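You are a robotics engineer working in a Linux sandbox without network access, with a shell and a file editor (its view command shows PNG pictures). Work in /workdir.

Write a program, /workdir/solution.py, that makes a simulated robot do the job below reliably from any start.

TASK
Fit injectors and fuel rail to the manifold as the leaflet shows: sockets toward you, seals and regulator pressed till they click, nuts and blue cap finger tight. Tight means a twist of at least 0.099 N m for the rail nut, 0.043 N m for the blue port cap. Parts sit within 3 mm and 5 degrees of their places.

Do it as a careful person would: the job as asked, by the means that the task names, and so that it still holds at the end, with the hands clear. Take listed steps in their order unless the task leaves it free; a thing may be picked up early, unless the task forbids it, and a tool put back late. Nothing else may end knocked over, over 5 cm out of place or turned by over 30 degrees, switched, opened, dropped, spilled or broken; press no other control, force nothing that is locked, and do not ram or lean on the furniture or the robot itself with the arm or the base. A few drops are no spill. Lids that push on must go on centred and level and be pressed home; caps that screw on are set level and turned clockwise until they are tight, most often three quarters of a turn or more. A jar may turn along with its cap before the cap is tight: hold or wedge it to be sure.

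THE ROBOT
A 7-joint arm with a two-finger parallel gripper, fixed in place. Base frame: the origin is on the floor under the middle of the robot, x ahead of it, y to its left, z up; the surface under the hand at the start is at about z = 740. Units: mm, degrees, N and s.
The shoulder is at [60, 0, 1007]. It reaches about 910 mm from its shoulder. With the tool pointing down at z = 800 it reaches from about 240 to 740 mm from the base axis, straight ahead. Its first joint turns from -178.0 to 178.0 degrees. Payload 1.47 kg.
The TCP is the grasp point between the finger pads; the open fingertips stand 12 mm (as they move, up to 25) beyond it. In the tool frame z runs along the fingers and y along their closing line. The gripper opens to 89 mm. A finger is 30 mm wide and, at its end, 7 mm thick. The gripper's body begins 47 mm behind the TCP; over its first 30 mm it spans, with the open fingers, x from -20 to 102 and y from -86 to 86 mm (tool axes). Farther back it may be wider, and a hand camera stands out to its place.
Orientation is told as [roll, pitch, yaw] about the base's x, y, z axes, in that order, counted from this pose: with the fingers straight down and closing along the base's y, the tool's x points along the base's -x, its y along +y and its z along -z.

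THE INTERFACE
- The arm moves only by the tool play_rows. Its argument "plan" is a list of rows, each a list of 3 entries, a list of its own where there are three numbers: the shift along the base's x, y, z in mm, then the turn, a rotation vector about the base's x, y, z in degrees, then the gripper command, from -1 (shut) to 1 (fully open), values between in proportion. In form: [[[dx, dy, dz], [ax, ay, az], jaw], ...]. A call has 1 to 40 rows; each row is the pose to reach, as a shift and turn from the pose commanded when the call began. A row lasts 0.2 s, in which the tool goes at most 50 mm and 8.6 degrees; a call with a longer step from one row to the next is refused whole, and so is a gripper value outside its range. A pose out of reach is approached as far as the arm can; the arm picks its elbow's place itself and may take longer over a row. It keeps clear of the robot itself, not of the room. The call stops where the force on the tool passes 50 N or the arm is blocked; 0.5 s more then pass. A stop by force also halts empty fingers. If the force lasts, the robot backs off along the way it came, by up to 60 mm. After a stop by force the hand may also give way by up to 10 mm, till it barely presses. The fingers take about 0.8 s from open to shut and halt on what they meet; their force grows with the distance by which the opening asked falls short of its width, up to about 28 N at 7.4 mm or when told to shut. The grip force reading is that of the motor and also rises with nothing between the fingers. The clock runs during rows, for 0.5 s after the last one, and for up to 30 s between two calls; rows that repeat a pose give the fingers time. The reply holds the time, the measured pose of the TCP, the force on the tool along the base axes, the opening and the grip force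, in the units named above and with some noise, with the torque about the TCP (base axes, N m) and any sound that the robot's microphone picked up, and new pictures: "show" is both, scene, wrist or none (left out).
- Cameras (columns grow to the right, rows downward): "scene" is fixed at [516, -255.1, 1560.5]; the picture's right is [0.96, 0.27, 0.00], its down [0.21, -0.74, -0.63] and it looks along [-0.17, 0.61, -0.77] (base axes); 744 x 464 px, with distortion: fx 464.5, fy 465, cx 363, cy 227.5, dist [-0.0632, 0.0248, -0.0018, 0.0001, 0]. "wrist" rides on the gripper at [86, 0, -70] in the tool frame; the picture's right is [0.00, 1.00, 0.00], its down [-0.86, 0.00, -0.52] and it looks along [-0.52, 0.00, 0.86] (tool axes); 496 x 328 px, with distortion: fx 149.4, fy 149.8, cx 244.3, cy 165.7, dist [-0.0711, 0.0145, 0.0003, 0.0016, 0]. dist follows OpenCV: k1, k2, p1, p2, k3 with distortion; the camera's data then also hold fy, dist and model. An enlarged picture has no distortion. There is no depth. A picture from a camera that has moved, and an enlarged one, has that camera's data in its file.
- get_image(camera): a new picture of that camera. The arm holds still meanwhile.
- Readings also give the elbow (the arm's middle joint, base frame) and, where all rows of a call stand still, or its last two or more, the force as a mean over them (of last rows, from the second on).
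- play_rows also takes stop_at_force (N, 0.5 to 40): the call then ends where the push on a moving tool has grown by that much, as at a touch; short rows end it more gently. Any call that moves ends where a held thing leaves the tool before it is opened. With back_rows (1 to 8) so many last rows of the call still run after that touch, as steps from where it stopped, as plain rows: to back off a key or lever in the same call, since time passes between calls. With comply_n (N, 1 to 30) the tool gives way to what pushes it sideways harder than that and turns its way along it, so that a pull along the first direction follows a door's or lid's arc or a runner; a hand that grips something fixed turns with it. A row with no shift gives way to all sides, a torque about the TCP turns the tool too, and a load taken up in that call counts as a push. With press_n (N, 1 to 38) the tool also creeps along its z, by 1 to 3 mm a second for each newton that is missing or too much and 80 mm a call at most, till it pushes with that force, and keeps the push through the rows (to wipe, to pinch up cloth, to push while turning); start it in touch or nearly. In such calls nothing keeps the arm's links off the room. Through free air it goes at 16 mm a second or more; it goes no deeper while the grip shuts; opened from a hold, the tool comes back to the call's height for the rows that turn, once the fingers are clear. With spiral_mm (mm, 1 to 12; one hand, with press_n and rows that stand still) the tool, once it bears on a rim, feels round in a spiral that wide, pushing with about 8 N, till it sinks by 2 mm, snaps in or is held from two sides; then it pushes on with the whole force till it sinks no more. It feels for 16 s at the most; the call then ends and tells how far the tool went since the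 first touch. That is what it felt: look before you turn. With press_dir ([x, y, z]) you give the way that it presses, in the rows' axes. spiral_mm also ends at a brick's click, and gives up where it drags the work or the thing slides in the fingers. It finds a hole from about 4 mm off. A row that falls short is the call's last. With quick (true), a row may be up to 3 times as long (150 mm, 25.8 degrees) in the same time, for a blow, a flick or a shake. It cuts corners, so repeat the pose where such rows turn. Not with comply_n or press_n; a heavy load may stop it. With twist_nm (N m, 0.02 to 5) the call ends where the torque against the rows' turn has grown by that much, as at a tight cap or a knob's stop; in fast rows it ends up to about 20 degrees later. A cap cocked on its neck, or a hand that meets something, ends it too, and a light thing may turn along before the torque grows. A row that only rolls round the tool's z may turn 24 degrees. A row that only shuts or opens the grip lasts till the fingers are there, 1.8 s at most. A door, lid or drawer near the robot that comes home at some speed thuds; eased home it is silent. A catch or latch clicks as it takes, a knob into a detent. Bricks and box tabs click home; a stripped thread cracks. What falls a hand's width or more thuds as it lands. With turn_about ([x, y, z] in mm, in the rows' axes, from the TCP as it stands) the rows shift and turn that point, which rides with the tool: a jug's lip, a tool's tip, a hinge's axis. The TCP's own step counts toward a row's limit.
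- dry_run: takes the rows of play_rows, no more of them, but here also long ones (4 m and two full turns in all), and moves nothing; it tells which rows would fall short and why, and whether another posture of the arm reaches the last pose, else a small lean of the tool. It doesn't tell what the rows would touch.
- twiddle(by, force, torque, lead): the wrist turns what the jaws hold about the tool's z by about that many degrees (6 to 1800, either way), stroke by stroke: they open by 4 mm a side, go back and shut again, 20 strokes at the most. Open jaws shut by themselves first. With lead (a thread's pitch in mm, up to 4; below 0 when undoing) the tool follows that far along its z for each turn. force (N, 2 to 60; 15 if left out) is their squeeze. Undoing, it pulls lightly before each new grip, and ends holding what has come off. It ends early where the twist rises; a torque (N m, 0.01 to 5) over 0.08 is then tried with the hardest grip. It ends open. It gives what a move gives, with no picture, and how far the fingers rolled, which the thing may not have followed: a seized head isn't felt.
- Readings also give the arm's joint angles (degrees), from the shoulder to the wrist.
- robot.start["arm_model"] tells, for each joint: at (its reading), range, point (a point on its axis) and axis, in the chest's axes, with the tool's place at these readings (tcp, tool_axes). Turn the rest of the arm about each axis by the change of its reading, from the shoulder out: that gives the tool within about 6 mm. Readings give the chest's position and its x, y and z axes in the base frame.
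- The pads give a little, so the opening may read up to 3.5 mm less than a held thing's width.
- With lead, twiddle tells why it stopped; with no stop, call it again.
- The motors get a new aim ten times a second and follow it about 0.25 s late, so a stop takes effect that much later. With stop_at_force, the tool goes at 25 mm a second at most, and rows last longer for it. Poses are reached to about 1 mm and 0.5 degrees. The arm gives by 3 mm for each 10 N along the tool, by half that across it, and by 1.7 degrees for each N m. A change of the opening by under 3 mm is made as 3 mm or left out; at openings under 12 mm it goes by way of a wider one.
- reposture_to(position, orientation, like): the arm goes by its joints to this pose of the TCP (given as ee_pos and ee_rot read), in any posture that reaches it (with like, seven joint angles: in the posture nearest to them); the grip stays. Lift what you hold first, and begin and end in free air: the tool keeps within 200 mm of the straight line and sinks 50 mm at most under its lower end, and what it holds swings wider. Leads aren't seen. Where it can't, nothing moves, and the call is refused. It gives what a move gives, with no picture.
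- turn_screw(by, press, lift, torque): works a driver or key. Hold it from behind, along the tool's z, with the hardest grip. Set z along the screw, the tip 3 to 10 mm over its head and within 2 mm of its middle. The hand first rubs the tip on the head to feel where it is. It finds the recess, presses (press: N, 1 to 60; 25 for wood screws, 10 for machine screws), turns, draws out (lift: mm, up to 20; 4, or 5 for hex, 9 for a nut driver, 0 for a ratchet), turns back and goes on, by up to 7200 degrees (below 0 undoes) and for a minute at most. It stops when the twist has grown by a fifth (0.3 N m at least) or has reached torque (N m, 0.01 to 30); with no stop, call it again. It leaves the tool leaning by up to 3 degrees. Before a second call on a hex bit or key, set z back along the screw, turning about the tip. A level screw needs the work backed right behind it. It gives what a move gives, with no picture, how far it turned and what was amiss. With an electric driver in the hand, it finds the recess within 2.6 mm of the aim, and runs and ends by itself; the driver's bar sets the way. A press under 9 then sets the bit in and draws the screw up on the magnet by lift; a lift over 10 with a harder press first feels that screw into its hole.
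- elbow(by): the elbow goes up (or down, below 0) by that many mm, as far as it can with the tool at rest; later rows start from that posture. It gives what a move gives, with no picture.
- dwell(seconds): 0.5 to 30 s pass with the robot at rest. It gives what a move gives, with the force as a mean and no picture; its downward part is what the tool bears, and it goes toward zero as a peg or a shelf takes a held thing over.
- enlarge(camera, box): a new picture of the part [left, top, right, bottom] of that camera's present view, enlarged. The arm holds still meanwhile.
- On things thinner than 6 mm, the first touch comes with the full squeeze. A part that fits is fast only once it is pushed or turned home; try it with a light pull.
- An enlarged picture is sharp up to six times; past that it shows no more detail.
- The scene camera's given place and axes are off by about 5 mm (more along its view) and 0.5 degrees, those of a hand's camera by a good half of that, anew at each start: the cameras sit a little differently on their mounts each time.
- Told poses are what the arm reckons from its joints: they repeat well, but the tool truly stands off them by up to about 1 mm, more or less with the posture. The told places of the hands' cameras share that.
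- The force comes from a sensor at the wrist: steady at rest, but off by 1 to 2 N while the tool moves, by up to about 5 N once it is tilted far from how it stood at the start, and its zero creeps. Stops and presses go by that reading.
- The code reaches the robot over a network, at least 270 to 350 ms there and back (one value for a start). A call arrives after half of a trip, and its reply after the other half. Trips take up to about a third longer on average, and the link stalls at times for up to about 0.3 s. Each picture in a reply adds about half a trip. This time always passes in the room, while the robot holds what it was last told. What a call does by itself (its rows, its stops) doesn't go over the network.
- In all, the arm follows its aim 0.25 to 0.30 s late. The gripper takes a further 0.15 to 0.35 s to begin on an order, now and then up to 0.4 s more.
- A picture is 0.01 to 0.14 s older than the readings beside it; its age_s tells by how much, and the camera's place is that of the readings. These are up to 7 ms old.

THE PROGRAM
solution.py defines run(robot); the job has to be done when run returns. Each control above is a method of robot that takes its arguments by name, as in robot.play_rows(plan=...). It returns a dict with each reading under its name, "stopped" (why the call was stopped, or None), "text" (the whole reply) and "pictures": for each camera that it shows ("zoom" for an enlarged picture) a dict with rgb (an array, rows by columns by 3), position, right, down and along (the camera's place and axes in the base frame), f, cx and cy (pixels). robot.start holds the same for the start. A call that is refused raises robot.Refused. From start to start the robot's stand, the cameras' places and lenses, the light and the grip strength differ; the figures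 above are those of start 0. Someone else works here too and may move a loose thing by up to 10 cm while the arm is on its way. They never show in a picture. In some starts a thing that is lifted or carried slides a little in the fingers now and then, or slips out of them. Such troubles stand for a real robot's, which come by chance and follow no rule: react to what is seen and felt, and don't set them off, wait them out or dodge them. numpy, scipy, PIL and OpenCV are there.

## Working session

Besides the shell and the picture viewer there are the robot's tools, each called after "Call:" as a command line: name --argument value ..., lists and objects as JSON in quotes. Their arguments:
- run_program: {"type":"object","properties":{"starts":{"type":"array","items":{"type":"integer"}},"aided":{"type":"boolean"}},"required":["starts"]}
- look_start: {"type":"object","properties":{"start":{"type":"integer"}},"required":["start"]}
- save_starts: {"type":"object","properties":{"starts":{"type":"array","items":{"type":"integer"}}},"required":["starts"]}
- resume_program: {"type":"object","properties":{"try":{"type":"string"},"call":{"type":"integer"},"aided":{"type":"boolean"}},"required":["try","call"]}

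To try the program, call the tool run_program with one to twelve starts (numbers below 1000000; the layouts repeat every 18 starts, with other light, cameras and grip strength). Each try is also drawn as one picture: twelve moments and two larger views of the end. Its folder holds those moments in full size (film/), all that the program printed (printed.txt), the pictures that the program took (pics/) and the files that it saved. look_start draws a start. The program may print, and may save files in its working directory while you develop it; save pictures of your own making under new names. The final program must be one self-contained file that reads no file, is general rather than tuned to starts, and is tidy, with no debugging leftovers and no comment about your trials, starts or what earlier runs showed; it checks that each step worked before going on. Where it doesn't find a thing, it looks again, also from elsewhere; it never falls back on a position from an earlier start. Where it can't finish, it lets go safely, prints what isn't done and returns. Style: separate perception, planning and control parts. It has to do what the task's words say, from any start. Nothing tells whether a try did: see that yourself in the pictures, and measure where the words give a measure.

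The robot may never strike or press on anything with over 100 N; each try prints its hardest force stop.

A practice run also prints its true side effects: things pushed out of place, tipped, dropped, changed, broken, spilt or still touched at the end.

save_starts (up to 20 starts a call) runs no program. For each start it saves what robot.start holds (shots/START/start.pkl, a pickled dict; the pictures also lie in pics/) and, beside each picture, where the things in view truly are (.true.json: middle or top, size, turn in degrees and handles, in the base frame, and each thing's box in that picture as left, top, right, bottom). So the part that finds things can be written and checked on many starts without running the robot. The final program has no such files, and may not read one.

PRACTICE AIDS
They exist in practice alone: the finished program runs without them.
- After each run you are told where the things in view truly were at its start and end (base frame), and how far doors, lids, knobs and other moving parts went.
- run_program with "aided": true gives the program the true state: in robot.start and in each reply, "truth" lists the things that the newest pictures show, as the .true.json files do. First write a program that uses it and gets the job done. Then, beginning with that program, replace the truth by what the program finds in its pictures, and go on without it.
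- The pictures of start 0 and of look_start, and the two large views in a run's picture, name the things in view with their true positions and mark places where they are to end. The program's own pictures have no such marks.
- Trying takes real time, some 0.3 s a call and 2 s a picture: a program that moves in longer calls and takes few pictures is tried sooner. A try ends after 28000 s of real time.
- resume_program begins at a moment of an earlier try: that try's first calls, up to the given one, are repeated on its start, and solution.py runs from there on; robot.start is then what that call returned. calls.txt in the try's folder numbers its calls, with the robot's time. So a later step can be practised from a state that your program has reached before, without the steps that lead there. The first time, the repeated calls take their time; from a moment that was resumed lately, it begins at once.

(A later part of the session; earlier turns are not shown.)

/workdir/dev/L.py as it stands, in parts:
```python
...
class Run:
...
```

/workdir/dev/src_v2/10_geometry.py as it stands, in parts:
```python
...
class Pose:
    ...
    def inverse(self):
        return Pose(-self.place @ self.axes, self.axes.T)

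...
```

View /workdir/runs/020_start18/film.png

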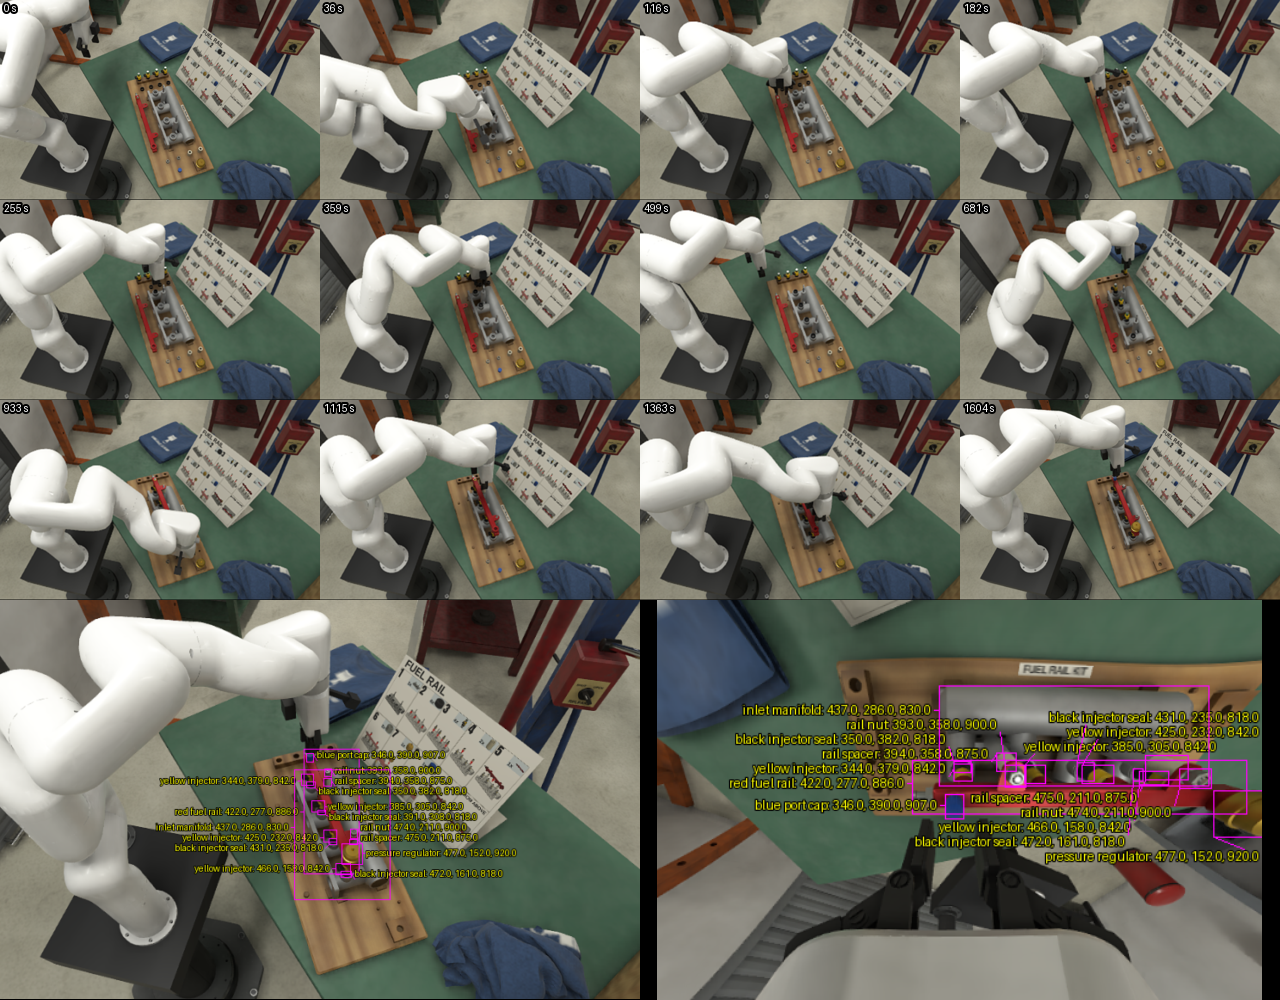

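```bash
cd /workdir && cut -c1-260 runs/020_start18/trace.txt | sed -n '1,45p'; echo ......; grep -n -B3 -A14 "nut is not where" runs/020_start18/trace.txt | cut -c1-330
```

```text
[4 8s] find_manifold () -> S(P[0. 0. 0.]h0.0l0.0,0.91,#2)
[30 54s] calibrate () -> (12,[-0.03  1.45 -3.28])
[36 86s] survey () -> (raiP[ -0.11 -91.2    0.  ]h-0.0l0.0,regP[262.26  74.71   0.  ]h-0.0l0.0,spaP[205.04  49.6    0.  ]h-0.0l0.0,spaP[204.93  99.58   0.  ]h-0.0l0.0,seaP[-208.03    0.13    0.  ]h-0.0l0.0,seaP[-208.01  -49.33    0.  ]h-0.0l0.0,seaP[-207.92   
[40 108s] measure_slot (seal 1) -> P[-126.3    -0.06   58.24]h-0.0l0.0
[45 120s]  examine (seaP[-208.01  -49.33    0.  ]h-0.0l0.0,ndarray) -> S(P[-207.37  -50.37   -0.35]h0.0l0.0,0.83,#21)
[49 132s] pick_up (seal 1) RAISED Mishap the fingers missed the seal
[56 164s]  survey () -> (raiP[ -0.35 -91.07   0.  ]h-0.0l0.0,regP[262.18  74.67   0.  ]h-0.0l0.0,spaP[204.99  49.61   0.  ]h-0.0l0.0,spaP[204.95  99.41   0.  ]h-0.0l0.0,seaP[-207.48   49.23    0.  ]h-0.0l0.0,seaP[-207.59   -0.24    0.  ]h-0.0l0.0,injP[-264.41 
[56 164s] recover () -> None
[60 185s] measure_slot (seal 1) -> P[-126.07   -0.27   57.91]h-0.0l0.0
[64 194s]  examine (seaP[-207.77  -49.28    0.  ]h-0.0l0.0,ndarray) -> S(P[-207.68  -50.68   -0.33]h0.0l0.0,0.80,#28)
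[68 207s] pick_up (seal 1) -> P[-0.27  0.   30.31]h90.0l179.9
[70 212s]   check_load () -> ([ 0.   -0.2   0.24],[-0. -0.  0.],20.30,S(P[-0.27 -0.2  30.55]h90.0l179.9,0.66,#30))
[75 220s]  lower (P[-126.07   -0.27   58.91]h-15.0l0.0,3) -> [-0.14  0.2  -0.09]
[75 220s] set_in (seal 1) -> None
[81 229s]  examine (seaP[-126.07   -0.27   58.91]h-0.0l0.0,ndarray) -> S(P[-126.93    1.27   60.01]h0.1l5.2,0.62,#31)
[81 229s] inspect (seal 1,1) -> ([-0.85  1.55  1.1 ],5.24,0.12,0.62)
[88 244s]  !! play_rows ['heard: snap'] 
[90 247s] press_home (seal 1) -> ([0.52 0.31 0.22],[ 0.32  0.31 -1.28])
[94 255s]  examine (seaP[-126.07   -0.27   57.91]h-0.0l0.0,ndarray) -> S(P[-126.38   -0.16   58.03]h-0.0l0.5,0.67,#33)
[94 255s] inspect (seal 1,0) -> ([-0.31  0.11  0.11],0.47,-0.00,0.67)
[98 261s] measure_slot (seal 2) -> P[-42.1    0.06  58.26]h-0.0l0.0
[103 274s]  examine (seaP[-207.59   -0.24    0.  ]h-0.0l0.0,ndarray) -> S(P[-207.43   -0.27   -0.55]h0.0l0.0,0.81,#37)
[107 287s] pick_up (seal 2) -> P[ 0.19  0.   30.23]h90.1l179.9
[109 293s]   check_load () -> ([ 0.   -0.04 -0.06],[-0. -0. -0.],22.00,S(P[ 0.19 -0.04 30.17]h90.1l179.9,0.75,#39))
[114 301s]  lower (P[-42.1    0.06  59.26]h15.0l0.0,3) -> [-0.12  0.01 -0.41]
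[114 301s] set_in (seal 2) -> None
[120 310s]  examine (seaP[-42.1    0.06  59.26]h-0.0l0.0,ndarray) -> S(P[-42.06   0.25  60.02]h-0.0l0.9,0.60,#40)
[120 310s] inspect (seal 2,1) -> ([0.04 0.19 0.76],0.88,-0.00,0.60)
[126 322s]  !! play_rows ['heard: snap'] 
[128 325s] press_home (seal 2) -> ([ 0.47 -0.12 -0.28],[-0.13 -0.22 -1.28])
[132 331s]  examine (seaP[-42.1    0.06  58.26]h-0.0l0.0,ndarray) -> S(P[-41.99   0.07  58.62]h-0.0l0.1,0.62,#42)
[132 331s] inspect (seal 2,0) -> ([0.11 0.01 0.35],0.13,-0.00,0.62)
[136 337s] measure_slot (seal 3) -> P[41.93  0.08 58.24]h-0.0l0.0
[141 350s]  examine (seaP[-207.48   49.23    0.  ]h-0.0l0.0,ndarray) -> S(P[-207.61   49.5     0.12]h0.0l0.0,0.80,#46)
[145 362s] pick_up (seal 3) -> P[-0.23  0.   30.66]h90.2l179.9
[147 369s]   check_load () -> ([ 0.   -0.04  0.14],[-0.  0. -0.],22.00,S(P[-0.23 -0.04 30.8 ]h90.2l179.9,0.69,#48))
[153 379s]  lower (P[41.93  0.08 59.24]h-15.0l0.0,3) -> [ 0.45  0.23 -1.02]
[153 379s] set_in (seal 3) -> None
[159 388s]  examine (seaP[41.93  0.08 59.24]h-0.0l0.0,ndarray) -> S(P[41.79  0.26 59.83]h0.0l0.8,0.60,#49)
[159 388s] inspect (seal 3,1) -> ([-0.14  0.17  0.58],0.81,0.00,0.60)
[166 401s]  !! play_rows ['heard: snap'] 
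[168 404s] press_home (seal 3) -> ([ 0.01  0.65 -0.16],[ 0.11 -0.45 -1.36])
[172 410s]  examine (seaP[41.93  0.08 58.24]h-0.0l0.0,ndarray) -> S(P[41.72 -0.15 58.22]h-0.0l0.6,0.66,#51)
[172 410s] inspect (seal 3,0) -> ([-0.21 -0.24 -0.02],0.63,-0.00,0.66)
[176 416s] measure_slot (seal 4) -> P[125.99  -0.12  58.17]h-0.0l0.0
......
124-[447 1124s] inspect (nut 1,0) -> ([ 0.11 -0.28 -0.51],0.15,50.43,0.79)
125-[451 1131s] measure_slot (nut 2) -> P[ 83.88  26.3  141.06]h-0.0l0.0
126-[455 1140s]  examine (nutP[-273.7   110.99    7.97]h-178.2l98.0,ndarray) -> S(P[-267.93  111.07   10.47]h-176.0l0.0,0.06,#123)
127:[455 1140s] pick_up (nut 2) RAISED Mishap the nut is not where it was seen
128-[462 1164s]  survey () -> (regP[261.84  74.96   0.  ]h-0.0l0.0,bluP[257.55 -14.96   0.  ]h-0.0l0.0,nutP[206.26 -50.33   0.  ]h59.5l0.0)
129-[462 1164s] recover () -> None
130-[466 1172s] measure_slot (nut 2) -> P[ 83.86  26.23 141.3 ]h-0.0l0.0
131-[470 1182s]  examine (nutP[206.26 -50.33   0.  ]h59.5l0.0,ndarray) -> S(P[206.87 -50.49  -0.59]h120.1l0.0,0.79,#130)
132-[474 1193s] pick_up (nut 2) -> P[ 0.22  0.   28.12]h90.0l179.9
133-[476 1199s]   check_load () -> ([ 1.78 -0.01 -1.63],[-0.  0. -0.],12.90,S(P[ 2.   -0.01 26.49]h90.0l179.9,0.73,#132))
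134-[481 1208s]  lower (P[ 83.86  26.23 148.8 ]h-0.0l0.0,4.50) -> [ 0.01 -0.18  0.68]
135-[481 1208s] set_in (nut 2) -> None
136-[488 1377s]  !! twiddle [] the twist at the wrist rose to the torque asked for
137-[488 1377s] screw_home (nut 2) -> (2161.00,[ 0.1  0.2 -7.4])
138-[494 1386s]  examine (nutP[ 83.86  26.23 141.3 ]h-0.0l0.0,ndarray) -> S(P[ 83.97  26.11 141.  ]h51.1l0.3,0.75,#133)
139-[494 1386s] inspect (nut 2,0) -> ([ 0.11 -0.12 -0.3 ],0.33,51.11,0.75)
140-[498 1393s] measure_slot (regulator) -> P[136.5    0.02 142.13]h-0.0l0.0
141-[503 1404s]  examine (regP[261.84  74.96   0.  ]h-0.0l0.0,ndarray) -> S(P[262.24  74.93   2.01]h0.0l0.0,0.72,#137)
```

```bash
cd /workdir && cat dev/L.py dev/calls.py dev/show.py; grep -B8 -A8 "heard: pop" runs/020_start23/trace.txt | cut -c1-250; echo; grep -B8 -A8 "passed its limit" runs/020_start25/trace.txt | cut -c1-250
```

```text
import glob,sys,pickle,time
exec(''.join(open(f).read() for f in sorted(glob.glob('/workdir/src/*.py')))+open('/workdir/dev/fitdev.py').read())
class Run:
    def __init__(s,name):
        s.name=name; s.log=pickle.load(open(f'/workdir/runs/{name}/log.pkl','rb'))
        s.pics=[l for l in s.log if l['k']=='pic']; s.calls=[l for l in s.log if l['k']=='call']; s.fits=[l for l in s.log if l['k']=='fit']
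        t=[x for x in s.calls[0]['reply'].get('truth',[]) if 'red' in x['name']]
        if t: s.K=Pose.of(*t[0]['centre'][:2],754,0,0,t[0]['yaw'])@Pose.of(0,77.4,0)
    def pic(s,i):
        p=dict(s.pics[i]['pic']); p['rgb']=cv2.imdecode(np.frombuffer(p['png'],np.uint8),1); return p
    def view(s,i,*a): return View(s.pic(i),*a)
    def fitview(s,f,k=0):
        v=s.view(f['id'][k]); v.camera=Pose(*f['cam'][k]); return v
    def tool(s,i):
        r=s.pics[i]['reading']; return Pose(r['ee_pos'],Rotation.from_euler('xyz',r['ee_rot'],degrees=True).as_matrix()@TOOL_DOWN)
exec(open('/workdir/dev/L.py').read())
R=Run(sys.argv[1]); a,b=int(sys.argv[2]),int(sys.argv[3])
for c in R.calls[a:b+1]:
    r=c['reply']
    if 'ee_pos' not in r: print(c['call'],c['name'],[i for i,p in enumerate(R.pics) if p['call']==c['call']]); continue
    K=Pose(*r['K']); kw=dict(c['kw']); pl=kw.pop('plan',None)
    print(c['call'],c['stack'][-1:],f"t{r['time']}",K.inverse()@r['ee_pos'],'F',np.array(r.get('mean force',r['ft_force']))@K.axes,'w',r['grip_width'],r['grip_force'],(len(pl),np.array(pl[-1][0])@K.axes) if pl else '',kw or '',(r['stopped'] or '')[:int(sys.argv[4]) if len(sys.argv)>4 else 45],[l for l in r['text'].split('\n') if l.startswith('heard')] or '')
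# usage: show.py run fitpicid... : overlays of the last fit on each picture id
exec(open('/workdir/dev/L.py').read())
R=Run(sys.argv[1]); ims=[];tags=[]
for a in sys.argv[2:]:
    raw=a.endswith('r'); i=int(a.rstrip('r')); fs=[f for f in R.fits if i in f['id']]
    im=np.clip((R.pic(i)['rgb']/255.)**.6*280,0,255).astype(np.uint8)
    if fs and not raw:
        f=fs[-1]; im=overlay(R.fitview(f,f['id'].index(i)),eval(f['shape']),Pose(*f['pose']),up=1,gamma=.6)
    ims.append(im); tags.append(f"{i} {R.pics[i]['stack'][-1:]}")
mont(ims,3,tags=tags)
[4 10s] find_manifold () -> S(P[0. 0. 0.]h-0.0l0.0,0.90,#2)
[30 55s] calibrate () -> (12,[-0.3  -2.04  2.14])
[36 86s] survey () -> (raiP[ -0.27 -90.78   0.  ]h-0.0l0.0,regP[262.52  75.03   0.  ]h-0.0l0.0,spaP[205.26  50.06   0.  ]h-0.0l0.0,spaP[205.25  99.88   0.  ]h-0.0l0.0,seaP[-206.65  -49.3     0.  ]h-0.0l0.0,injP[-264.15  -50.57    0.  ]h0.5l0.0,seaP[-
[40 108s] measure_slot (seal 1) -> P[-125.7    -0.37   58.28]h-0.0l0.0
[45 120s]  examine (seaP[-206.65  -49.3     0.  ]h-0.0l0.0,ndarray) -> S(P[-206.89  -50.29   -0.02]h-0.0l0.0,0.80,#21)
[49 133s] pick_up (seal 1) -> P[-0.04  0.   31.46]h90.2l179.6
[51 138s]   check_load () -> ([-0.    0.1   0.01],[-0.  0.  0.],20.70,S(P[-0.04  0.1  31.47]h90.2l179.6,0.70,#23))
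[55 147s]   !! play_rows ['heard: snap'] 
[56 149s]   !! play_rows ['heard: pop'] 
[60 154s]  lower (P[-125.7    -0.37   59.28]h-15.0l0.0,3) -> [ 0.93  0.46 -3.41]
[60 154s] set_in (seal 1) -> None
[61 156s] !! play_rows ['heard: snap'] 
[66 163s]  examine (seaP[-125.7    -0.37   58.28]h-0.0l0.0,ndarray) -> S(P[-125.74   -0.3    57.94]h0.0l0.6,0.69,#24)
[66 163s] inspect (seal 1,0) -> ([-0.04  0.07 -0.35],0.57,0.00,0.69)
[70 169s] measure_slot (seal 2) -> P[-41.67  -0.4   58.14]h-0.0l0.0
[74 180s]  examine (seaP[-207.52    0.48    0.  ]h-0.0l0.0,ndarray) -> S(P[-206.87   -0.35   -0.2 ]h-0.0l0.0,0.81,#28)
[78 193s] pick_up (seal 2) -> P[-0.32  0.   30.39]h90.1l180.0

[161 342s] measure_slot (seal 4) -> P[125.53   0.29  58.  ]h-0.0l0.0
[166 355s]  examine (seaP[-206.91   99.59    0.  ]h-0.0l0.0,ndarray) -> S(P[-206.78   99.86   -0.25]h-0.0l0.0,0.83,#48)
[170 367s] pick_up (seal 4) -> P[-0.39  0.   31.37]h90.0l179.7
[172 373s]   check_load () -> ([-0.    0.01  0.36],[-0. -0.  0.],21.20,S(P[-0.39  0.01 31.72]h90.0l179.7,0.73,#50))
[177 381s]  lower (P[125.53   0.29  59.  ]h15.0l0.0,3) -> [ 0.08  0.33 -1.61]
[177 381s] set_in (seal 4) -> None
[183 390s]  examine (seaP[125.53   0.29  59.  ]h-0.0l0.0,ndarray) -> S(P[124.7    0.43  58.72]h0.0l4.6,0.68,#51)
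[183 390s] inspect (seal 4,1) -> ([-0.84  0.14 -0.28],4.63,0.04,0.68)
[186 399s]  !! play_rows [] stopped in row 7: the force on the tool passed its limit at 50 N (the readings are from after the stop); the commanded pose is now the measured one
[189 404s]  !! play_rows ['heard: snap'] 
[191 406s] press_home (seal 4) -> ([ 0.68  0.36 -0.24],[ 1.48 -0.64 -0.34])
[195 414s]  examine (seaP[125.53   0.29  58.  ]h-0.0l0.0,ndarray) -> S(P[124.24   0.36  58.18]h0.0l4.7,0.56,#53)
[195 414s] inspect (seal 4,0) -> ([-1.29  0.07  0.17],4.72,0.01,0.56)
[199 421s] measure_slot (injector 1) -> P[-126.14    0.22   53.63]h-0.0l0.0
[204 430s]  examine (injP[-263.99  -50.35    0.  ]h0.5l0.0,ndarray) -> S(P[-263.57  -50.07    1.46]h0.9l0.0,0.63,#57)
[208 442s] pick_up (injector 1) -> P[ 0.1   0.   61.36]h90.1l179.9
[210 445s]   check_load () -> ([-0.16 -0.04  0.01],[ 0.   -0.22 -0.  ],20.80,S(P[-0.06 -0.04 61.37]h90.1l179.7,0.55,#59))
```

```bash
cd /workdir && python dev/calls.py 020_start25 172 192; python dev/show.py 020_start25 50r 51 52 51r 53 54 53r 54r; python - <<'E'
exec(open('/workdir/dev/L.py').read())
R=Run('020_start25')
for c in R.calls[150:260]:
    t=c['reply'].get('truth')
    if t:
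        for x in t:
            if 'seal' in x['name'] and np.linalg.norm(np.array(x['centre'][:2])-[472,161])<10: print(c['call'],{k:v for k,v in x.items() if k not in('name','box','boxes')})
E
```

```text
172 enlarge [50]
173 ['lower'] t374.9 [126.04   1.37  98.17] F [ 0.08 -0.27  0.7 ] w 22.0 11.5 (3, array([  0.23,  -0.52, -11.45]))   
174 ['lower'] t377.2 [126.02   0.69  90.97] F [-0.07 -0.53  1.  ] w 22.0 11.6 (9, array([  0.  ,   0.  , -14.95])) {'stop_at_force': 5.0} stopped in row 7: the force on the tool chang 
175 ['lower'] t378.6 [126.02   0.69  90.87] F [-0.32 -3.24  6.75] w 22.0 11.0 (3, array([ 0. ,  0. , -3.5])) {'stop_at_force': 14.0}  
176 ['lower'] t380.1 [125.95   1.19  89.67] F [ 0.18 -3.28 10.01] w 22.0 11.9 (3, array([-0.09, -0.95, -2.55])) {'stop_at_force': 14.0}  
177 ['lower'] t381.1 [125.99   1.28  89.77] F [-0.14 -0.04  1.6 ] w 22.0 11.3 (1, array([0.02, 1.44, 4.75]))   
178 [] t382.6 [125.95   1.19  89.77] F [-0.06  0.09  0.82] w 34.4 0.0 (1, array([0., 0., 0.]))   
179 [] t384.2 [126.19   1.63 131.77] F [ 0.04 -0.14  0.4 ] w 34.4 0.0 (4, array([ 0.  ,  0.  , 41.52]))   
180 ['examine'] t386.7 [126.99 -84.96 125.57] F [-0.05 -0.27  0.65] w 34.4 0.0 (8, array([  0.54, -86.7 ,  -5.68]))   
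181 enlarge [51]
182 ['examine'] t389.6 [125.87   0.43 177.77] F [ 0.17 -0.17  0.77] w 34.4 0.0 (8, array([-0.49, 85.8 , 52.36]))   
183 enlarge [52]
184 ['press_home'] t391.9 [125.82   0.34 177.87] F [ 0.07 -0.4   0.67] w 0.0 20.7 (1, array([0., 0., 0.]))   
185 ['press_home'] t396.8 [126.27   1.36 101.47] F [ 0.21 -0.23  0.9 ] w 0.0 20.4 (19, array([ -0.23,   0.42, -76.73]))   
186 ['press_home'] t399.0 [125.88   1.68  94.97] F [ 0.29 -0.73  0.2 ] w 0.0 21.0 (11, array([ -0.1 ,  -0.11, -14.07])) {'stop_at_force': 5.0} stopped in row 7: the force on the tool passe 
187 ['press_home'] t400.4 [126.21   2.3   94.47] F [ 0.13 -1.34  4.76] w 0.0 21.7 (3, array([ 0. ,  0. , -3.5])) {'stop_at_force': 14.0}  
188 ['press_home'] t402.1 [126.3    2.25  94.37] F [-1.06 -3.36 11.44] w 0.0 22.4 (3, array([-0.05, -0.21, -3.5 ])) {'stop_at_force': 14.0}  
189 ['press_home'] t403.5 [126.3    2.25  94.37] F [-1.46 -6.43 17.87] w 0.0 22.3 (3, array([-0.47, -0.92, -3.5 ])) {'stop_at_force': 14.0}  ['heard: snap']
190 ['press_home'] t404.8 [127.14   1.9   94.87] F [ 0.25 -0.59  1.2 ] w 0.0 21.8 (2, array([0.95, 1.7 , 9.9 ]))   
191 ['press_home'] t406.2 [126.03   0.92 103.37] F [ 0.17 -0.32  0.5 ] w 0.0 20.7 (3, array([-0.43, -1.34,  8.84]))   
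192 ['examine'] t410.9 [126.27 -85.24 124.77] F [ 0.05 -0.16  0.6 ] w 0.0 20.9 (19, array([ -0.04, -86.  ,  20.96]))   
171 {'centre': [472.0, 162.0, 838.0], 'size': [22.0, 22.0, 12.0], 'yaw': -136.0, 'tilt': 0, 'foot_top_z': [832.0, 844.0]}
172 {'centre': [472.0, 162.0, 838.0], 'size': [22.0, 22.0, 12.0], 'yaw': -136.0, 'tilt': 0, 'foot_top_z': [832.0, 844.0]}
173 {'centre': [472.0, 162.0, 827.0], 'size': [22.0, 22.0, 12.0], 'yaw': -136.0, 'tilt': 0, 'foot_top_z': [821.0, 833.0]}
174 {'centre': [472.0, 161.0, 820.0], 'size': [22.0, 22.0, 12.0], 'yaw': -136.0, 'tilt': 3, 'foot_top_z': [813.0, 826.0]}
175 {'centre': [472.0, 161.0, 820.0], 'size': [22.0, 22.0, 12.0], 'yaw': -136.0, 'tilt': 3, 'foot_top_z': [813.0, 826.0]}
176 {'centre': [472.0, 161.0, 819.0], 'size': [22.0, 22.0, 12.0], 'yaw': -136.0, 'tilt': 0, 'foot_top_z': [813.0, 825.0]}
177 {'centre': [472.0, 161.0, 819.0], 'size': [22.0, 22.0, 12.0], 'yaw': -136.0, 'tilt': 0, 'foot_top_z': [813.0, 825.0]}
178 {'centre': [472.0, 161.0, 819.0], 'size': [22.0, 22.0, 12.0], 'yaw': -136.0, 'tilt': 0, 'foot_top_z': [813.0, 825.0]}
179 {'centre': [472.0, 161.0, 819.0], 'size': [22.0, 22.0, 12.0], 'yaw': -136.0, 'tilt': 0, 'foot_top_z': [813.0, 825.0]}
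180 {'centre': [472.0, 161.0, 819.0], 'size': [22.0, 22.0, 12.0], 'yaw': -136.0, 'tilt': 0, 'foot_top_z': [813.0, 825.0]}
181 {'centre': [472.0, 161.0, 819.0], 'size': [22.0, 22.0, 12.0], 'yaw': -136.0, 'tilt': 0, 'foot_top_z': [813.0, 825.0]}
182 {'centre': [472.0, 161.0, 819.0], 'size': [22.0, 22.0, 12.0], 'yaw': -136.0, 'tilt': 0, 'foot_top_z': [813.0, 825.0]}
183 {'centre': [472.0, 161.0, 819.0], 'size': [22.0, 22.0, 12.0], 'yaw': -136.0, 'tilt': 0, 'foot_top_z': [813.0, 825.0]}
184 {'centre': [472.0, 161.0, 819.0], 'size': [22.0, 22.0, 12.0], 'yaw': -136.0, 'tilt': 0, 'foot_top_z': [813.0, 825.0]}
185 {'centre': [472.0, 161.0, 819.0], 'size': [22.0, 22.0, 12.0], 'yaw': -136.0, 'tilt': 0, 'foot_top_z': [813.0, 825.0]}
186 {'centre': [472.0, 162.0, 818.0], 'size': [22.0, 22.0, 12.0], 'yaw': -133.0, 'tilt': 0, 'foot_top_z': [812.0, 824.0]}
187 {'centre': [472.0, 162.0, 818.0], 'size': [22.0, 22.0, 12.0], 'yaw': -133.0, 'tilt': 0, 'foot_top_z': [812.0, 824.0]}
188 {'centre': [472.0, 162.0, 818.0], 'size': [22.0, 22.0, 12.0], 'yaw': -133.0, 'tilt': 0, 'foot_top_z': [812.0, 824.0]}
189 {'centre': [472.0, 162.0, 818.0], 'size': [22.0, 22.0, 12.0], 'yaw': -133.0, 'tilt': 0, 'foot_top_z': [812.0, 824.0]}
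190 {'centre': [472.0, 162.0, 818.0], 'size': [22.0, 22.0, 12.0], 'yaw': -133.0, 'tilt': 0, 'foot_top_z': [812.0, 824.0]}
191 {'centre': [472.0, 162.0, 818.0], 'size': [22.0, 22.0, 12.0], 'yaw': -133.0, 'tilt': 0, 'foot_top_z': [812.0, 824.0]}
192 {'centre': [472.0, 162.0, 818.0], 'size': [22.0, 22.0, 12.0], 'yaw': -133.0, 'tilt': 0, 'foot_top_z': [812.0, 824.0]}
193 {'centre': [472.0, 162.0, 818.0], 'size': [22.0, 22.0, 12.0], 'yaw': -133.0, 'tilt': 0, 'foot_top_z': [812.0, 824.0]}
194 {'centre': [472.0, 162.0, 818.0], 'size': [22.0, 22.0, 12.0], 'yaw': -133.0, 'tilt': 0, 'foot_top_z': [812.0, 824.0]}
195 {'centre': [472.0, 162.0, 818.0], 'size': [22.0, 22.0, 12.0], 'yaw': -133.0, 'tilt': 0, 'foot_top_z': [812.0, 824.0]}
196 {'centre': [472.0, 162.0, 818.0], 'size': [22.0, 22.0, 12.0], 'yaw': -133.0, 'tilt': 0, 'foot_top_z': [812.0, 824.0]}
197 {'centre': [472.0, 162.0, 818.0], 'size': [22.0, 22.0, 12.0], 'yaw': -133.0, 'tilt': 0, 'foot_top_z': [812.0, 824.0]}
198 {'centre': [472.0, 162.0, 818.0], 'size': [22.0, 22.0, 12.0], 'yaw': -133.0, 'tilt': 0, 'foot_top_z': [812.0, 824.0]}
199 {'centre': [472.0, 162.0, 818.0], 'size': [22.0, 22.0, 12.0], 'yaw': -133.0, 'tilt': 0, 'foot_top_z': [812.0, 824.0]}
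200 {'centre': [472.0, 162.0, 818.0], 'size': [22.0, 22.0, 12.0], 'yaw': -133.0, 'tilt': 0, 'foot_top_z': [812.0, 824.0]}
201 {'centre': [472.0, 162.0, 818.0], 'size': [22.0, 22.0, 12.0], 'yaw': -133.0, 'tilt': 0, 'foot_top_z': [812.0, 824.0]}
202 {'centre': [472.0, 162.0, 818.0], 'size': [22.0, 22.0, 12.0], 'yaw': -133.0, 'tilt': 0, 'foot_top_z': [812.0, 824.0]}
203 {'centre': [472.0, 162.0, 818.0], 'size': [22.0, 22.0, 12.0], 'yaw': -133.0, 'tilt': 0, 'foot_top_z': [812.0, 824.0]}
204 {'centre': [472.0, 162.0, 818.0], 'size': [22.0, 22.0, 12.0], 'yaw': -133.0, 'tilt': 0, 'foot_top_z': [812.0, 824.0]}
205 {'centre': [472.0, 162.0, 818.0], 'size': [22.0, 22.0, 12.0], 'yaw': -133.0, 'tilt': 0, 'foot_top_z': [812.0, 824.0]}
206 {'centre': [472.0, 162.0, 818.0], 'size': [22.0, 22.0, 12.0], 'yaw': -133.0, 'tilt': 0, 'foot_top_z': [812.0, 824.0]}
207 {'centre': [472.0, 162.0, 818.0], 'size': [22.0, 22.0, 12.0], 'yaw': -133.0, 'tilt': 0, 'foot_top_z': [812.0, 824.0]}
208 {'centre': [472.0, 162.0, 818.0], 'size': [22.0, 22.0, 12.0], 'yaw': -133.0, 'tilt': 0, 'foot_top_z': [812.0, 824.0]}
209 {'centre': [472.0, 162.0, 818.0], 'size': [22.0, 22.0, 12.0], 'yaw': -133.0, 'tilt': 0, 'foot_top_z': [812.0, 824.0]}
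210 {'centre': [472.0, 162.0, 818.0], 'size': [22.0, 22.0, 12.0], 'yaw': -133.0, 'tilt': 0, 'foot_top_z': [812.0, 824.0]}
211 {'centre': [472.0, 162.0, 818.0], 'size': [22.0, 22.0, 12.0], 'yaw': -133.0, 'tilt': 0, 'foot_top_z': [812.0, 824.0]}
212 {'centre': [472.0, 162.0, 818.0], 'size': [22.0, 22.0, 12.0], 'yaw': -133.0, 'tilt': 0, 'foot_top_z': [812.0, 824.0]}
213 {'centre': [472.0, 162.0, 818.0], 'size': [22.0, 22.0, 12.0], 'yaw': -133.0, 'tilt': 0, 'foot_top_z': [812.0, 824.0]}
214 {'centre': [472.0, 162.0, 818.0], 'size': [22.0, 22.0, 12.0], 'yaw': -133.0, 'tilt': 0, 'foot_top_z': [812.0, 824.0]}
215 {'centre': [472.0, 162.0, 818.0], 'size': [22.0, 22.0, 12.0], 'yaw': -133.0, 'tilt': 0, 'foot_top_z': [812.0, 824.0]}
216 {'centre': [472.0, 162.0, 818.0], 'size': [22.0, 22.0, 12.0], 'yaw': -133.0, 'tilt': 0, 'foot_top_z': [812.0, 824.0]}
217 {'centre': [472.0, 162.0, 818.0], 'size': [22.0, 22.0, 12.0], 'yaw': -133.0, 'tilt': 0, 'foot_top_z': [812.0, 824.0]}
218 {'centre': [472.0, 162.0, 818.0], 'size': [22.0, 22.0, 12.0], 'yaw': -133.0, 'tilt': 0, 'foot_top_z': [812.0, 824.0]}
219 {'centre': [472.0, 162.0, 818.0], 'size': [22.0, 22.0, 12.0], 'yaw': -133.0, 'tilt': 0, 'foot_top_z': [812.0, 824.0]}
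220 {'centre': [472.0, 162.0, 818.0], 'size': [22.0, 22.0, 12.0], 'yaw': -133.0, 'tilt': 0, 'foot_top_z': [812.0, 824.0]}
221 {'centre': [472.0, 162.0, 818.0], 'size': [22.0, 22.0, 12.0], 'yaw': -133.0, 'tilt': 0, 'foot_top_z': [812.0, 824.0]}
222 {'centre': [472.0, 162.0, 818.0], 'size': [22.0, 22.0, 12.0], 'yaw': -133.0, 'tilt': 0, 'foot_top_z': [812.0, 824.0]}
223 {'centre': [472.0, 162.0, 818.0], 'size': [22.0, 22.0, 12.0], 'yaw': -133.0, 'tilt': 0, 'foot_top_z': [812.0, 824.0]}
224 {'centre': [472.0, 162.0, 818.0], 'size': [22.0, 22.0, 12.0], 'yaw': -133.0, 'tilt': 0, 'foot_top_z': [812.0, 824.0]}
225 {'centre': [472.0, 162.0, 818.0], 'size': [22.0, 22.0, 12.0], 'yaw': -133.0, 'tilt': 0, 'foot_top_z': [812.0, 824.0]}
226 {'centre': [472.0, 162.0, 818.0], 'size': [22.0, 22.0, 12.0], 'yaw': -133.0, 'tilt': 0, 'foot_top_z': [812.0, 824.0]}
227 {'centre': [472.0, 162.0, 818.0], 'size': [22.0, 22.0, 12.0], 'yaw': -133.0, 'tilt': 0, 'foot_top_z': [812.0, 824.0]}
228 {'centre': [472.0, 162.0, 818.0], 'size': [22.0, 22.0, 12.0], 'yaw': -133.0, 'tilt': 0, 'foot_top_z': [812.0, 824.0]}
229 {'centre': [472.0, 162.0, 818.0], 'size': [22.0, 22.0, 12.0], 'yaw': -133.0, 'tilt': 0, 'foot_top_z': [812.0, 824.0]}
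230 {'centre': [472.0, 162.0, 818.0], 'size': [22.0, 22.0, 12.0], 'yaw': -133.0, 'tilt': 0, 'foot_top_z': [812.0, 824.0]}
231 {'centre': [472.0, 162.0, 818.0], 'size': [22.0, 22.0, 12.0], 'yaw': -133.0, 'tilt': 0, 'foot_top_z': [812.0, 824.0]}
232 {'centre': [472.0, 162.0, 818.0], 'size': [22.0, 22.0, 12.0], 'yaw': -133.0, 'tilt': 0, 'foot_top_z': [812.0, 824.0]}
233 {'centre': [472.0, 162.0, 818.0], 'size': [22.0, 22.0, 12.0], 'yaw': -133.0, 'tilt': 0, 'foot_top_z': [812.0, 824.0]}
234 {'centre': [472.0, 162.0, 818.0], 'size': [22.0, 22.0, 12.0], 'yaw': -133.0, 'tilt': 0, 'foot_top_z': [812.0, 824.0]}
235 {'centre': [472.0, 162.0, 818.0], 'size': [22.0, 22.0, 12.0], 'yaw': -133.0, 'tilt': 0, 'foot_top_z': [812.0, 824.0]}
236 {'centre': [472.0, 162.0, 818.0], 'size': [22.0, 22.0, 12.0], 'yaw': -133.0, 'tilt': 0, 'foot_top_z': [812.0, 824.0]}
237 {'centre': [472.0, 162.0, 818.0], 'size': [22.0, 22.0, 12.0], 'yaw': -133.0, 'tilt': 0, 'foot_top_z': [812.0, 824.0]}
238 {'centre': [472.0, 162.0, 818.0], 'size': [22.0, 22.0, 12.0], 'yaw': -133.0, 'tilt': 0, 'foot_top_z': [812.0, 824.0]}
239 {'centre': [472.0, 162.0, 818.0], 'size': [22.0, 22.0, 12.0], 'yaw': -133.0, 'tilt': 0, 'foot_top_z': [812.0, 824.0]}
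240 {'centre': [472.0, 162.0, 818.0], 'size': [22.0, 22.0, 12.0], 'yaw': -133.0, 'tilt': 0, 'foot_top_z': [812.0, 824.0]}
241 {'centre': [472.0, 162.0, 818.0], 'size': [22.0, 22.0, 12.0], 'yaw': -133.0, 'tilt': 0, 'foot_top_z': [812.0, 824.0]}
242 {'centre': [472.0, 162.0, 818.0], 'size': [22.0, 22.0, 12.0], 'yaw': -133.0, 'tilt': 0, 'foot_top_z': [812.0, 824.0]}
243 {'centre': [472.0, 162.0, 818.0], 'size': [22.0, 22.0, 12.0], 'yaw': -133.0, 'tilt': 0, 'foot_top_z': [812.0, 824.0]}
244 {'centre': [472.0, 162.0, 818.0], 'size': [22.0, 22.0, 12.0], 'yaw': -133.0, 'tilt': 0, 'foot_top_z': [812.0, 824.0]}
245 {'centre': [472.0, 162.0, 818.0], 'size': [22.0, 22.0, 12.0], 'yaw': -133.0, 'tilt': 0, 'foot_top_z': [812.0, 824.0]}
246 {'centre': [472.0, 162.0, 818.0], 'size': [22.0, 22.0, 12.0], 'yaw': -133.0, 'tilt': 0, 'foot_top_z': [812.0, 824.0]}
247 {'centre': [472.0, 162.0, 818.0], 'size': [22.0, 22.0, 12.0], 'yaw': -133.0, 'tilt': 0, 'foot_top_z': [812.0, 824.0]}
248 {'centre': [472.0, 162.0, 818.0], 'size': [22.0, 22.0, 12.0], 'yaw': -133.0, 'tilt': 0, 'foot_top_z': [812.0, 824.0]}
249 {'centre': [472.0, 162.0, 818.0], 'size': [22.0, 22.0, 12.0], 'yaw': -133.0, 'tilt': 0, 'foot_top_z': [812.0, 824.0]}
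250 {'centre': [472.0, 162.0, 818.0], 'size': [22.0, 22.0, 12.0], 'yaw': -133.0, 'tilt': 0, 'foot_top_z': [812.0, 824.0]}
251 {'centre': [472.0, 162.0, 818.0], 'size': [22.0, 22.0, 12.0], 'yaw': -133.0, 'tilt': 0, 'foot_top_z': [812.0, 824.0]}
252 {'centre': [472.0, 162.0, 818.0], 'size': [22.0, 22.0, 12.0], 'yaw': -133.0, 'tilt': 0, 'foot_top_z': [812.0, 824.0]}
253 {'centre': [472.0, 162.0, 818.0], 'size': [22.0, 22.0, 12.0], 'yaw': -133.0, 'tilt': 0, 'foot_top_z': [812.0, 824.0]}
254 {'centre': [472.0, 162.0, 818.0], 'size': [22.0, 22.0, 12.0], 'yaw': -133.0, 'tilt': 0, 'foot_top_z': [812.0, 824.0]}
255 {'centre': [472.0, 162.0, 818.0], 'size': [22.0, 22.0, 12.0], 'yaw': -133.0, 'tilt': 0, 'foot_top_z': [812.0, 824.0]}
256 {'centre': [472.0, 162.0, 818.0], 'size': [22.0, 22.0, 12.0], 'yaw': -133.0, 'tilt': 0, 'foot_top_z': [812.0, 824.0]}
257 {'centre': [472.0, 162.0, 818.0], 'size': [22.0, 22.0, 12.0], 'yaw': -133.0, 'tilt': 0, 'foot_top_z': [812.0, 824.0]}
258 {'centre': [472.0, 162.0, 818.0], 'size': [22.0, 22.0, 12.0], 'yaw': -133.0, 'tilt': 0, 'foot_top_z': [812.0, 824.0]}
259 {'centre': [472.0, 162.0, 818.0], 'size': [22.0, 22.0, 12.0], 'yaw': -133.0, 'tilt': 0, 'foot_top_z': [812.0, 824.0]}
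```

View /workdir/v/m.png

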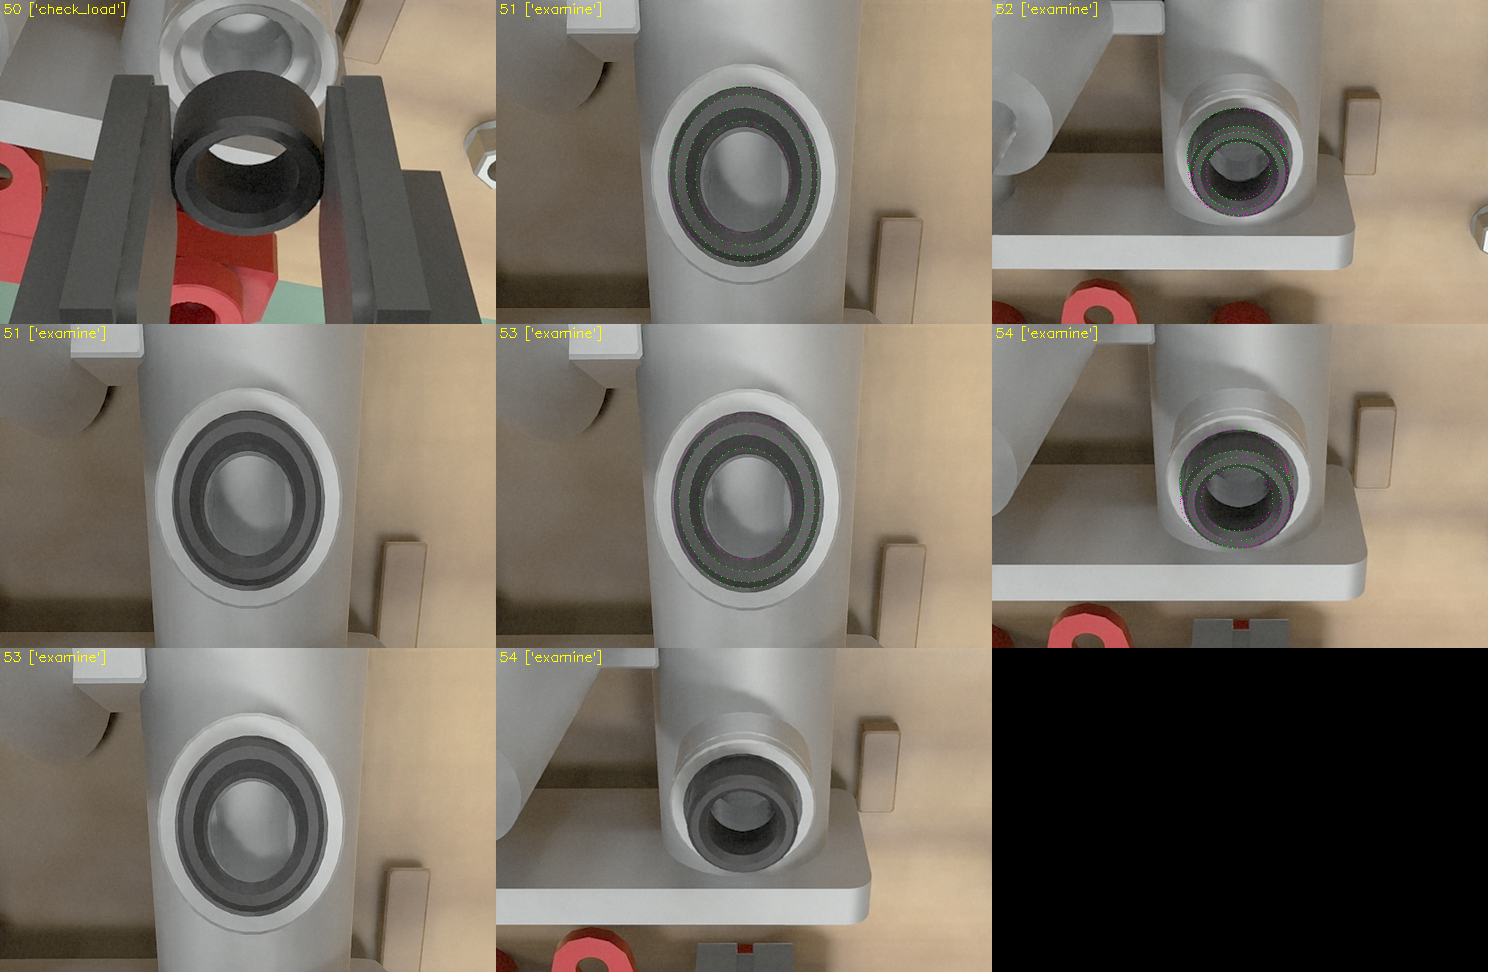

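```bash
cd /workdir && python dev/calls.py 020_start18 46 49 | cut -c1-200; python dev/calls.py 020_start24 44 47| cut -c1-200; python dev/calls.py 020_start26 449 453| cut -c1-200; grep -B4 "missed the nut" runs/020_start26/trace.txt | cut -c1-300; for s in 18 19 20 21 22 23 24 25 26 27; do grep -m1 "survey" runs/020_start$s/trace.txt | grep -o -E "^\[[0-9]+ [0-9]+s\]|nutP[^l]*l[0-9.]*" | tr '\n' ' '; echo; done; grep -H "passed its limit" runs/016*/trace.txt | cut -c1-150; cat dev/t6.py
```

```text
46 ['pick_up'] t124.8 [-207.57  -50.02  104.93] F [ 0.08  0.1  -0.18] w 33.9 0.0 (6, array([ 0.72, -1.27, -0.09]))   
47 ['pick_up'] t128.8 [-207.75  -50.15   30.83] F [ 0.22 -0.01 -0.1 ] w 33.9 0.1 (16, array([ -0.02,   0.04, -74.23])) {'stop_at_force': 5.0}  
48 ['pick_up'] t130.3 [-207.93  -50.05   31.23] F [0.21 0.07 0.14] w 17.5 4.1 (1, array([0., 0., 0.]))   
49 ['pick_up'] t131.8 [-207.93  -50.05   31.23] F [0.2  0.12 0.01] w 34.3 0.0 (1, array([0., 0., 0.]))   
44 ['pick_up'] t125.3 [-207.38  -49.72  104.92] F [-0.21  0.4   0.  ] w 34.1 0.1 (6, array([-0.12, -0.63, -0.17]))   
45 ['pick_up'] t129.4 [-207.08  -50.22   30.62] F [-0.34  0.42  0.3 ] w 34.1 0.1 (16, array([ -0.02,  -0.2 , -73.98])) {'stop_at_force': 5.0}  
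46 ['pick_up'] t131.2 [-207.13  -50.31   31.12] F [-0.15  0.06  0.6 ] w 17.1 3.8 (1, array([0., 0., 0.]))   
47 ['pick_up'] t132.7 [-207.01  -50.49   30.72] F [-0.19  0.    0.45] w 34.1 0.1 (1, array([0., 0., 0.]))   
449 enlarge [123]
450 ['pick_up'] t1124.7 [207.3  -49.44 104.87] F [ 0.04  0.24 -0.07] w 25.2 0.0 (12, array([ 1.18,  0.89, -3.05]))   
451 ['pick_up'] t1129.0 [207.22 -49.15  29.27] F [ 0.26  0.18 -0.2 ] w 25.2 0.1 (17, array([  0.  ,   0.03, -76.52])) {'stop_at_force': 5.0}  
452 ['pick_up'] t1130.7 [207.09 -49.08  28.17] F [ 0.15  0.15 -0.15] w 0.0 20.4 (1, array([0., 0., 0.]))   
453 ['pick_up'] t1132.2 [207.09 -49.08  28.07] F [ 0.12  0.14 -0.15] w 24.8 0.2 (1, array([0., 0., 0.]))   
[441 1102s]  survey () -> (regP[261.6   75.03   0.  ]h0.0l0.0,bluP[257.56 -14.82   0.  ]h0.0l0.0,nutP[205.98 -51.     0.  ]h50.2l0.0)
[441 1102s] recover () -> None
[445 1110s] measure_slot (nut 2) -> P[ 83.99  26.19 140.72]h0.0l0.0
[449 1120s]  examine (nutP[205.98 -51.     0.  ]h50.2l0.0,ndarray) -> S(P[207.2  -50.2    0.12]h60.1l0.0,0.77,#122)
[453 1132s] pick_up (nut 2) RAISED Mishap the fingers missed the nut
[36 86s] nutP[206.29  -0.7    0.  ]h8.5l0.0 nutP[-272.79  -68.98    0.  ]h36.7l0.0 
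[36 89s] nutP[206.53  -0.02   0.  ]h12.8l0.0 nutP[-273.55  113.26    7.97]h-176.4l98.0 
[36 88s] nutP[206.27  -0.24   0.  ]h80.6l0.0 nutP[-273.87  111.37    7.97]h-174.4l98.0 
[34 83s] nutP[206.9    0.31   0.  ]h-72.4l0.0 nutP[-273.93  112.51    7.97]h178.1l98.0 
[36 87s] nutP[207.48   0.23   0.  ]h51.5l0.0 nutP[206.94 -49.7    0.  ]h-16.8l0.0 
[36 86s] nutP[206.91  -0.14   0.  ]h-12.6l0.0 nutP[-274.12  112.76    7.97]h180.0l98.0 
[34 86s] nutP[206.78   0.3    0.  ]h71.6l0.0 nutP[206.44 -49.73   0.  ]h32.5l0.0 
[36 86s] nutP[206.02   0.13   0.  ]h68.9l0.0 nutP[-273.56  112.85    7.97]h-178.1l98.0 
[36 88s] nutP[206.57  -0.69   0.  ]h-66.5l0.0 nutP[-273.96  111.49    7.97]h-166.6l98.0 
[34 84s] nutP[207.01  -0.08   0.  ]h69.1l0.0 nutP[-267.99  115.86    7.97]h52.9l98.0 
runs/016_start0/trace.txt:[66 142s]  !! play_rows ['heard: snap'] stopped in row 3: the force on the tool passed its limit at 89 N (the readings are f
runs/016_start7/trace.txt:[123 261s]  !! play_rows ['heard: snap'] stopped in row 3: the force on the tool passed its limit at 50 N (the readings are 
exec(open('/workdir/dev/L.py').read())
TR={SEAL:[(-207,-49+50*i) for i in range(4)],INJECTOR:[(-264,-49+50*i) for i in range(4)],SPACER:[(205,50),(205,100)],NUT:[(207,-49),(207,1)],RAIL:[(0,-90.7)],REGULATOR:[(262,75)],CAP:[(258,-15)]}
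for n in map(int,sys.argv[1:]):
    R=Run(f'016_start{n}'); ids=[i for i,p in enumerate(R.pics) if p['stack'][-1:]==['survey']][:3]
    f=[f for f in R.fits if f['shape']=='SEAT_ROW'][-1]; K=Pose(*f['pose']); v=R.fitview(f); mount=v.told.inverse()@v.camera
    grey=grey_of(v,K); vs=[R.view(i,mount,grey) for i in ids]; B=Bench(K); t=time.time(); out=[]
    for p in PARTS_BY_SIZE:
        ss=[s for v,x in zip(vs,(230,0,-230)) for s in find_loose(v,K@Pose.of(x),p,K,B.screen())]; o=[]
        for s in sorted(ss,key=lambda s:-s.evidence):
            if not screen_of(B.blocks(fixtures=()))(s.pose@[p.face_height/2*UP]).any():
                q=K.inverse()@s.pose; d=min(np.linalg.norm(q.place[:2]-x) for x in TR[p])
                ok=d<5 and q.lean<10 and (not p.keyed or abs(q.heading)<8)
                o.append(f'{s.evidence:.0f}'+('' if ok else f'!({q.place[0]:.0f},{q.place[1]:.0f},l{q.lean:.0f},h{q.heading:.0f})'))
                B.loose.append(Thing(p,s.pose))
        out.append(p.name[:3]+' '+' '.join(o))
    print(n,' | '.join(out),round(time.time()-t))
```

```bash
cd /workdir && python - <<'E'
exec(open('/workdir/dev/L.py').read())
R=Run('020_start26')
prev=None
for c in R.calls[440:460]:
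    t=c['reply'].get('truth')
    if t:
        s=[(R.K.inverse()@x['centre']).round().tolist()+[x['yaw']] for x in t if 'nut' in x['name']]
        if s!=prev: print(c['call'],s)
        prev=s
print([ (i,p['call']) for i,p in enumerate(R.pics) if p['stack'][-1:]==['survey']])
R=Run('020_start19');print([ (i,p['call']) for i,p in enumerate(R.pics) if p['stack'][-1:]==['survey']])
E
python dev/show.py 020_start19 16r 17r 18r
```

```text
440 [[207.0, -48.0, 5.0, -106.0], [-84.0, 28.0, 146.0, 6.0]]
451 [[200.0, 16.0, 5.0, -104.0], [-84.0, 28.0, 146.0, 6.0]]
[(16, 32), (17, 34), (18, 36), (117, 437), (118, 439), (119, 441), (124, 456), (125, 458), (126, 460)]
[(16, 32), (17, 34), (18, 36), (117, 427), (118, 429), (119, 431)]
```

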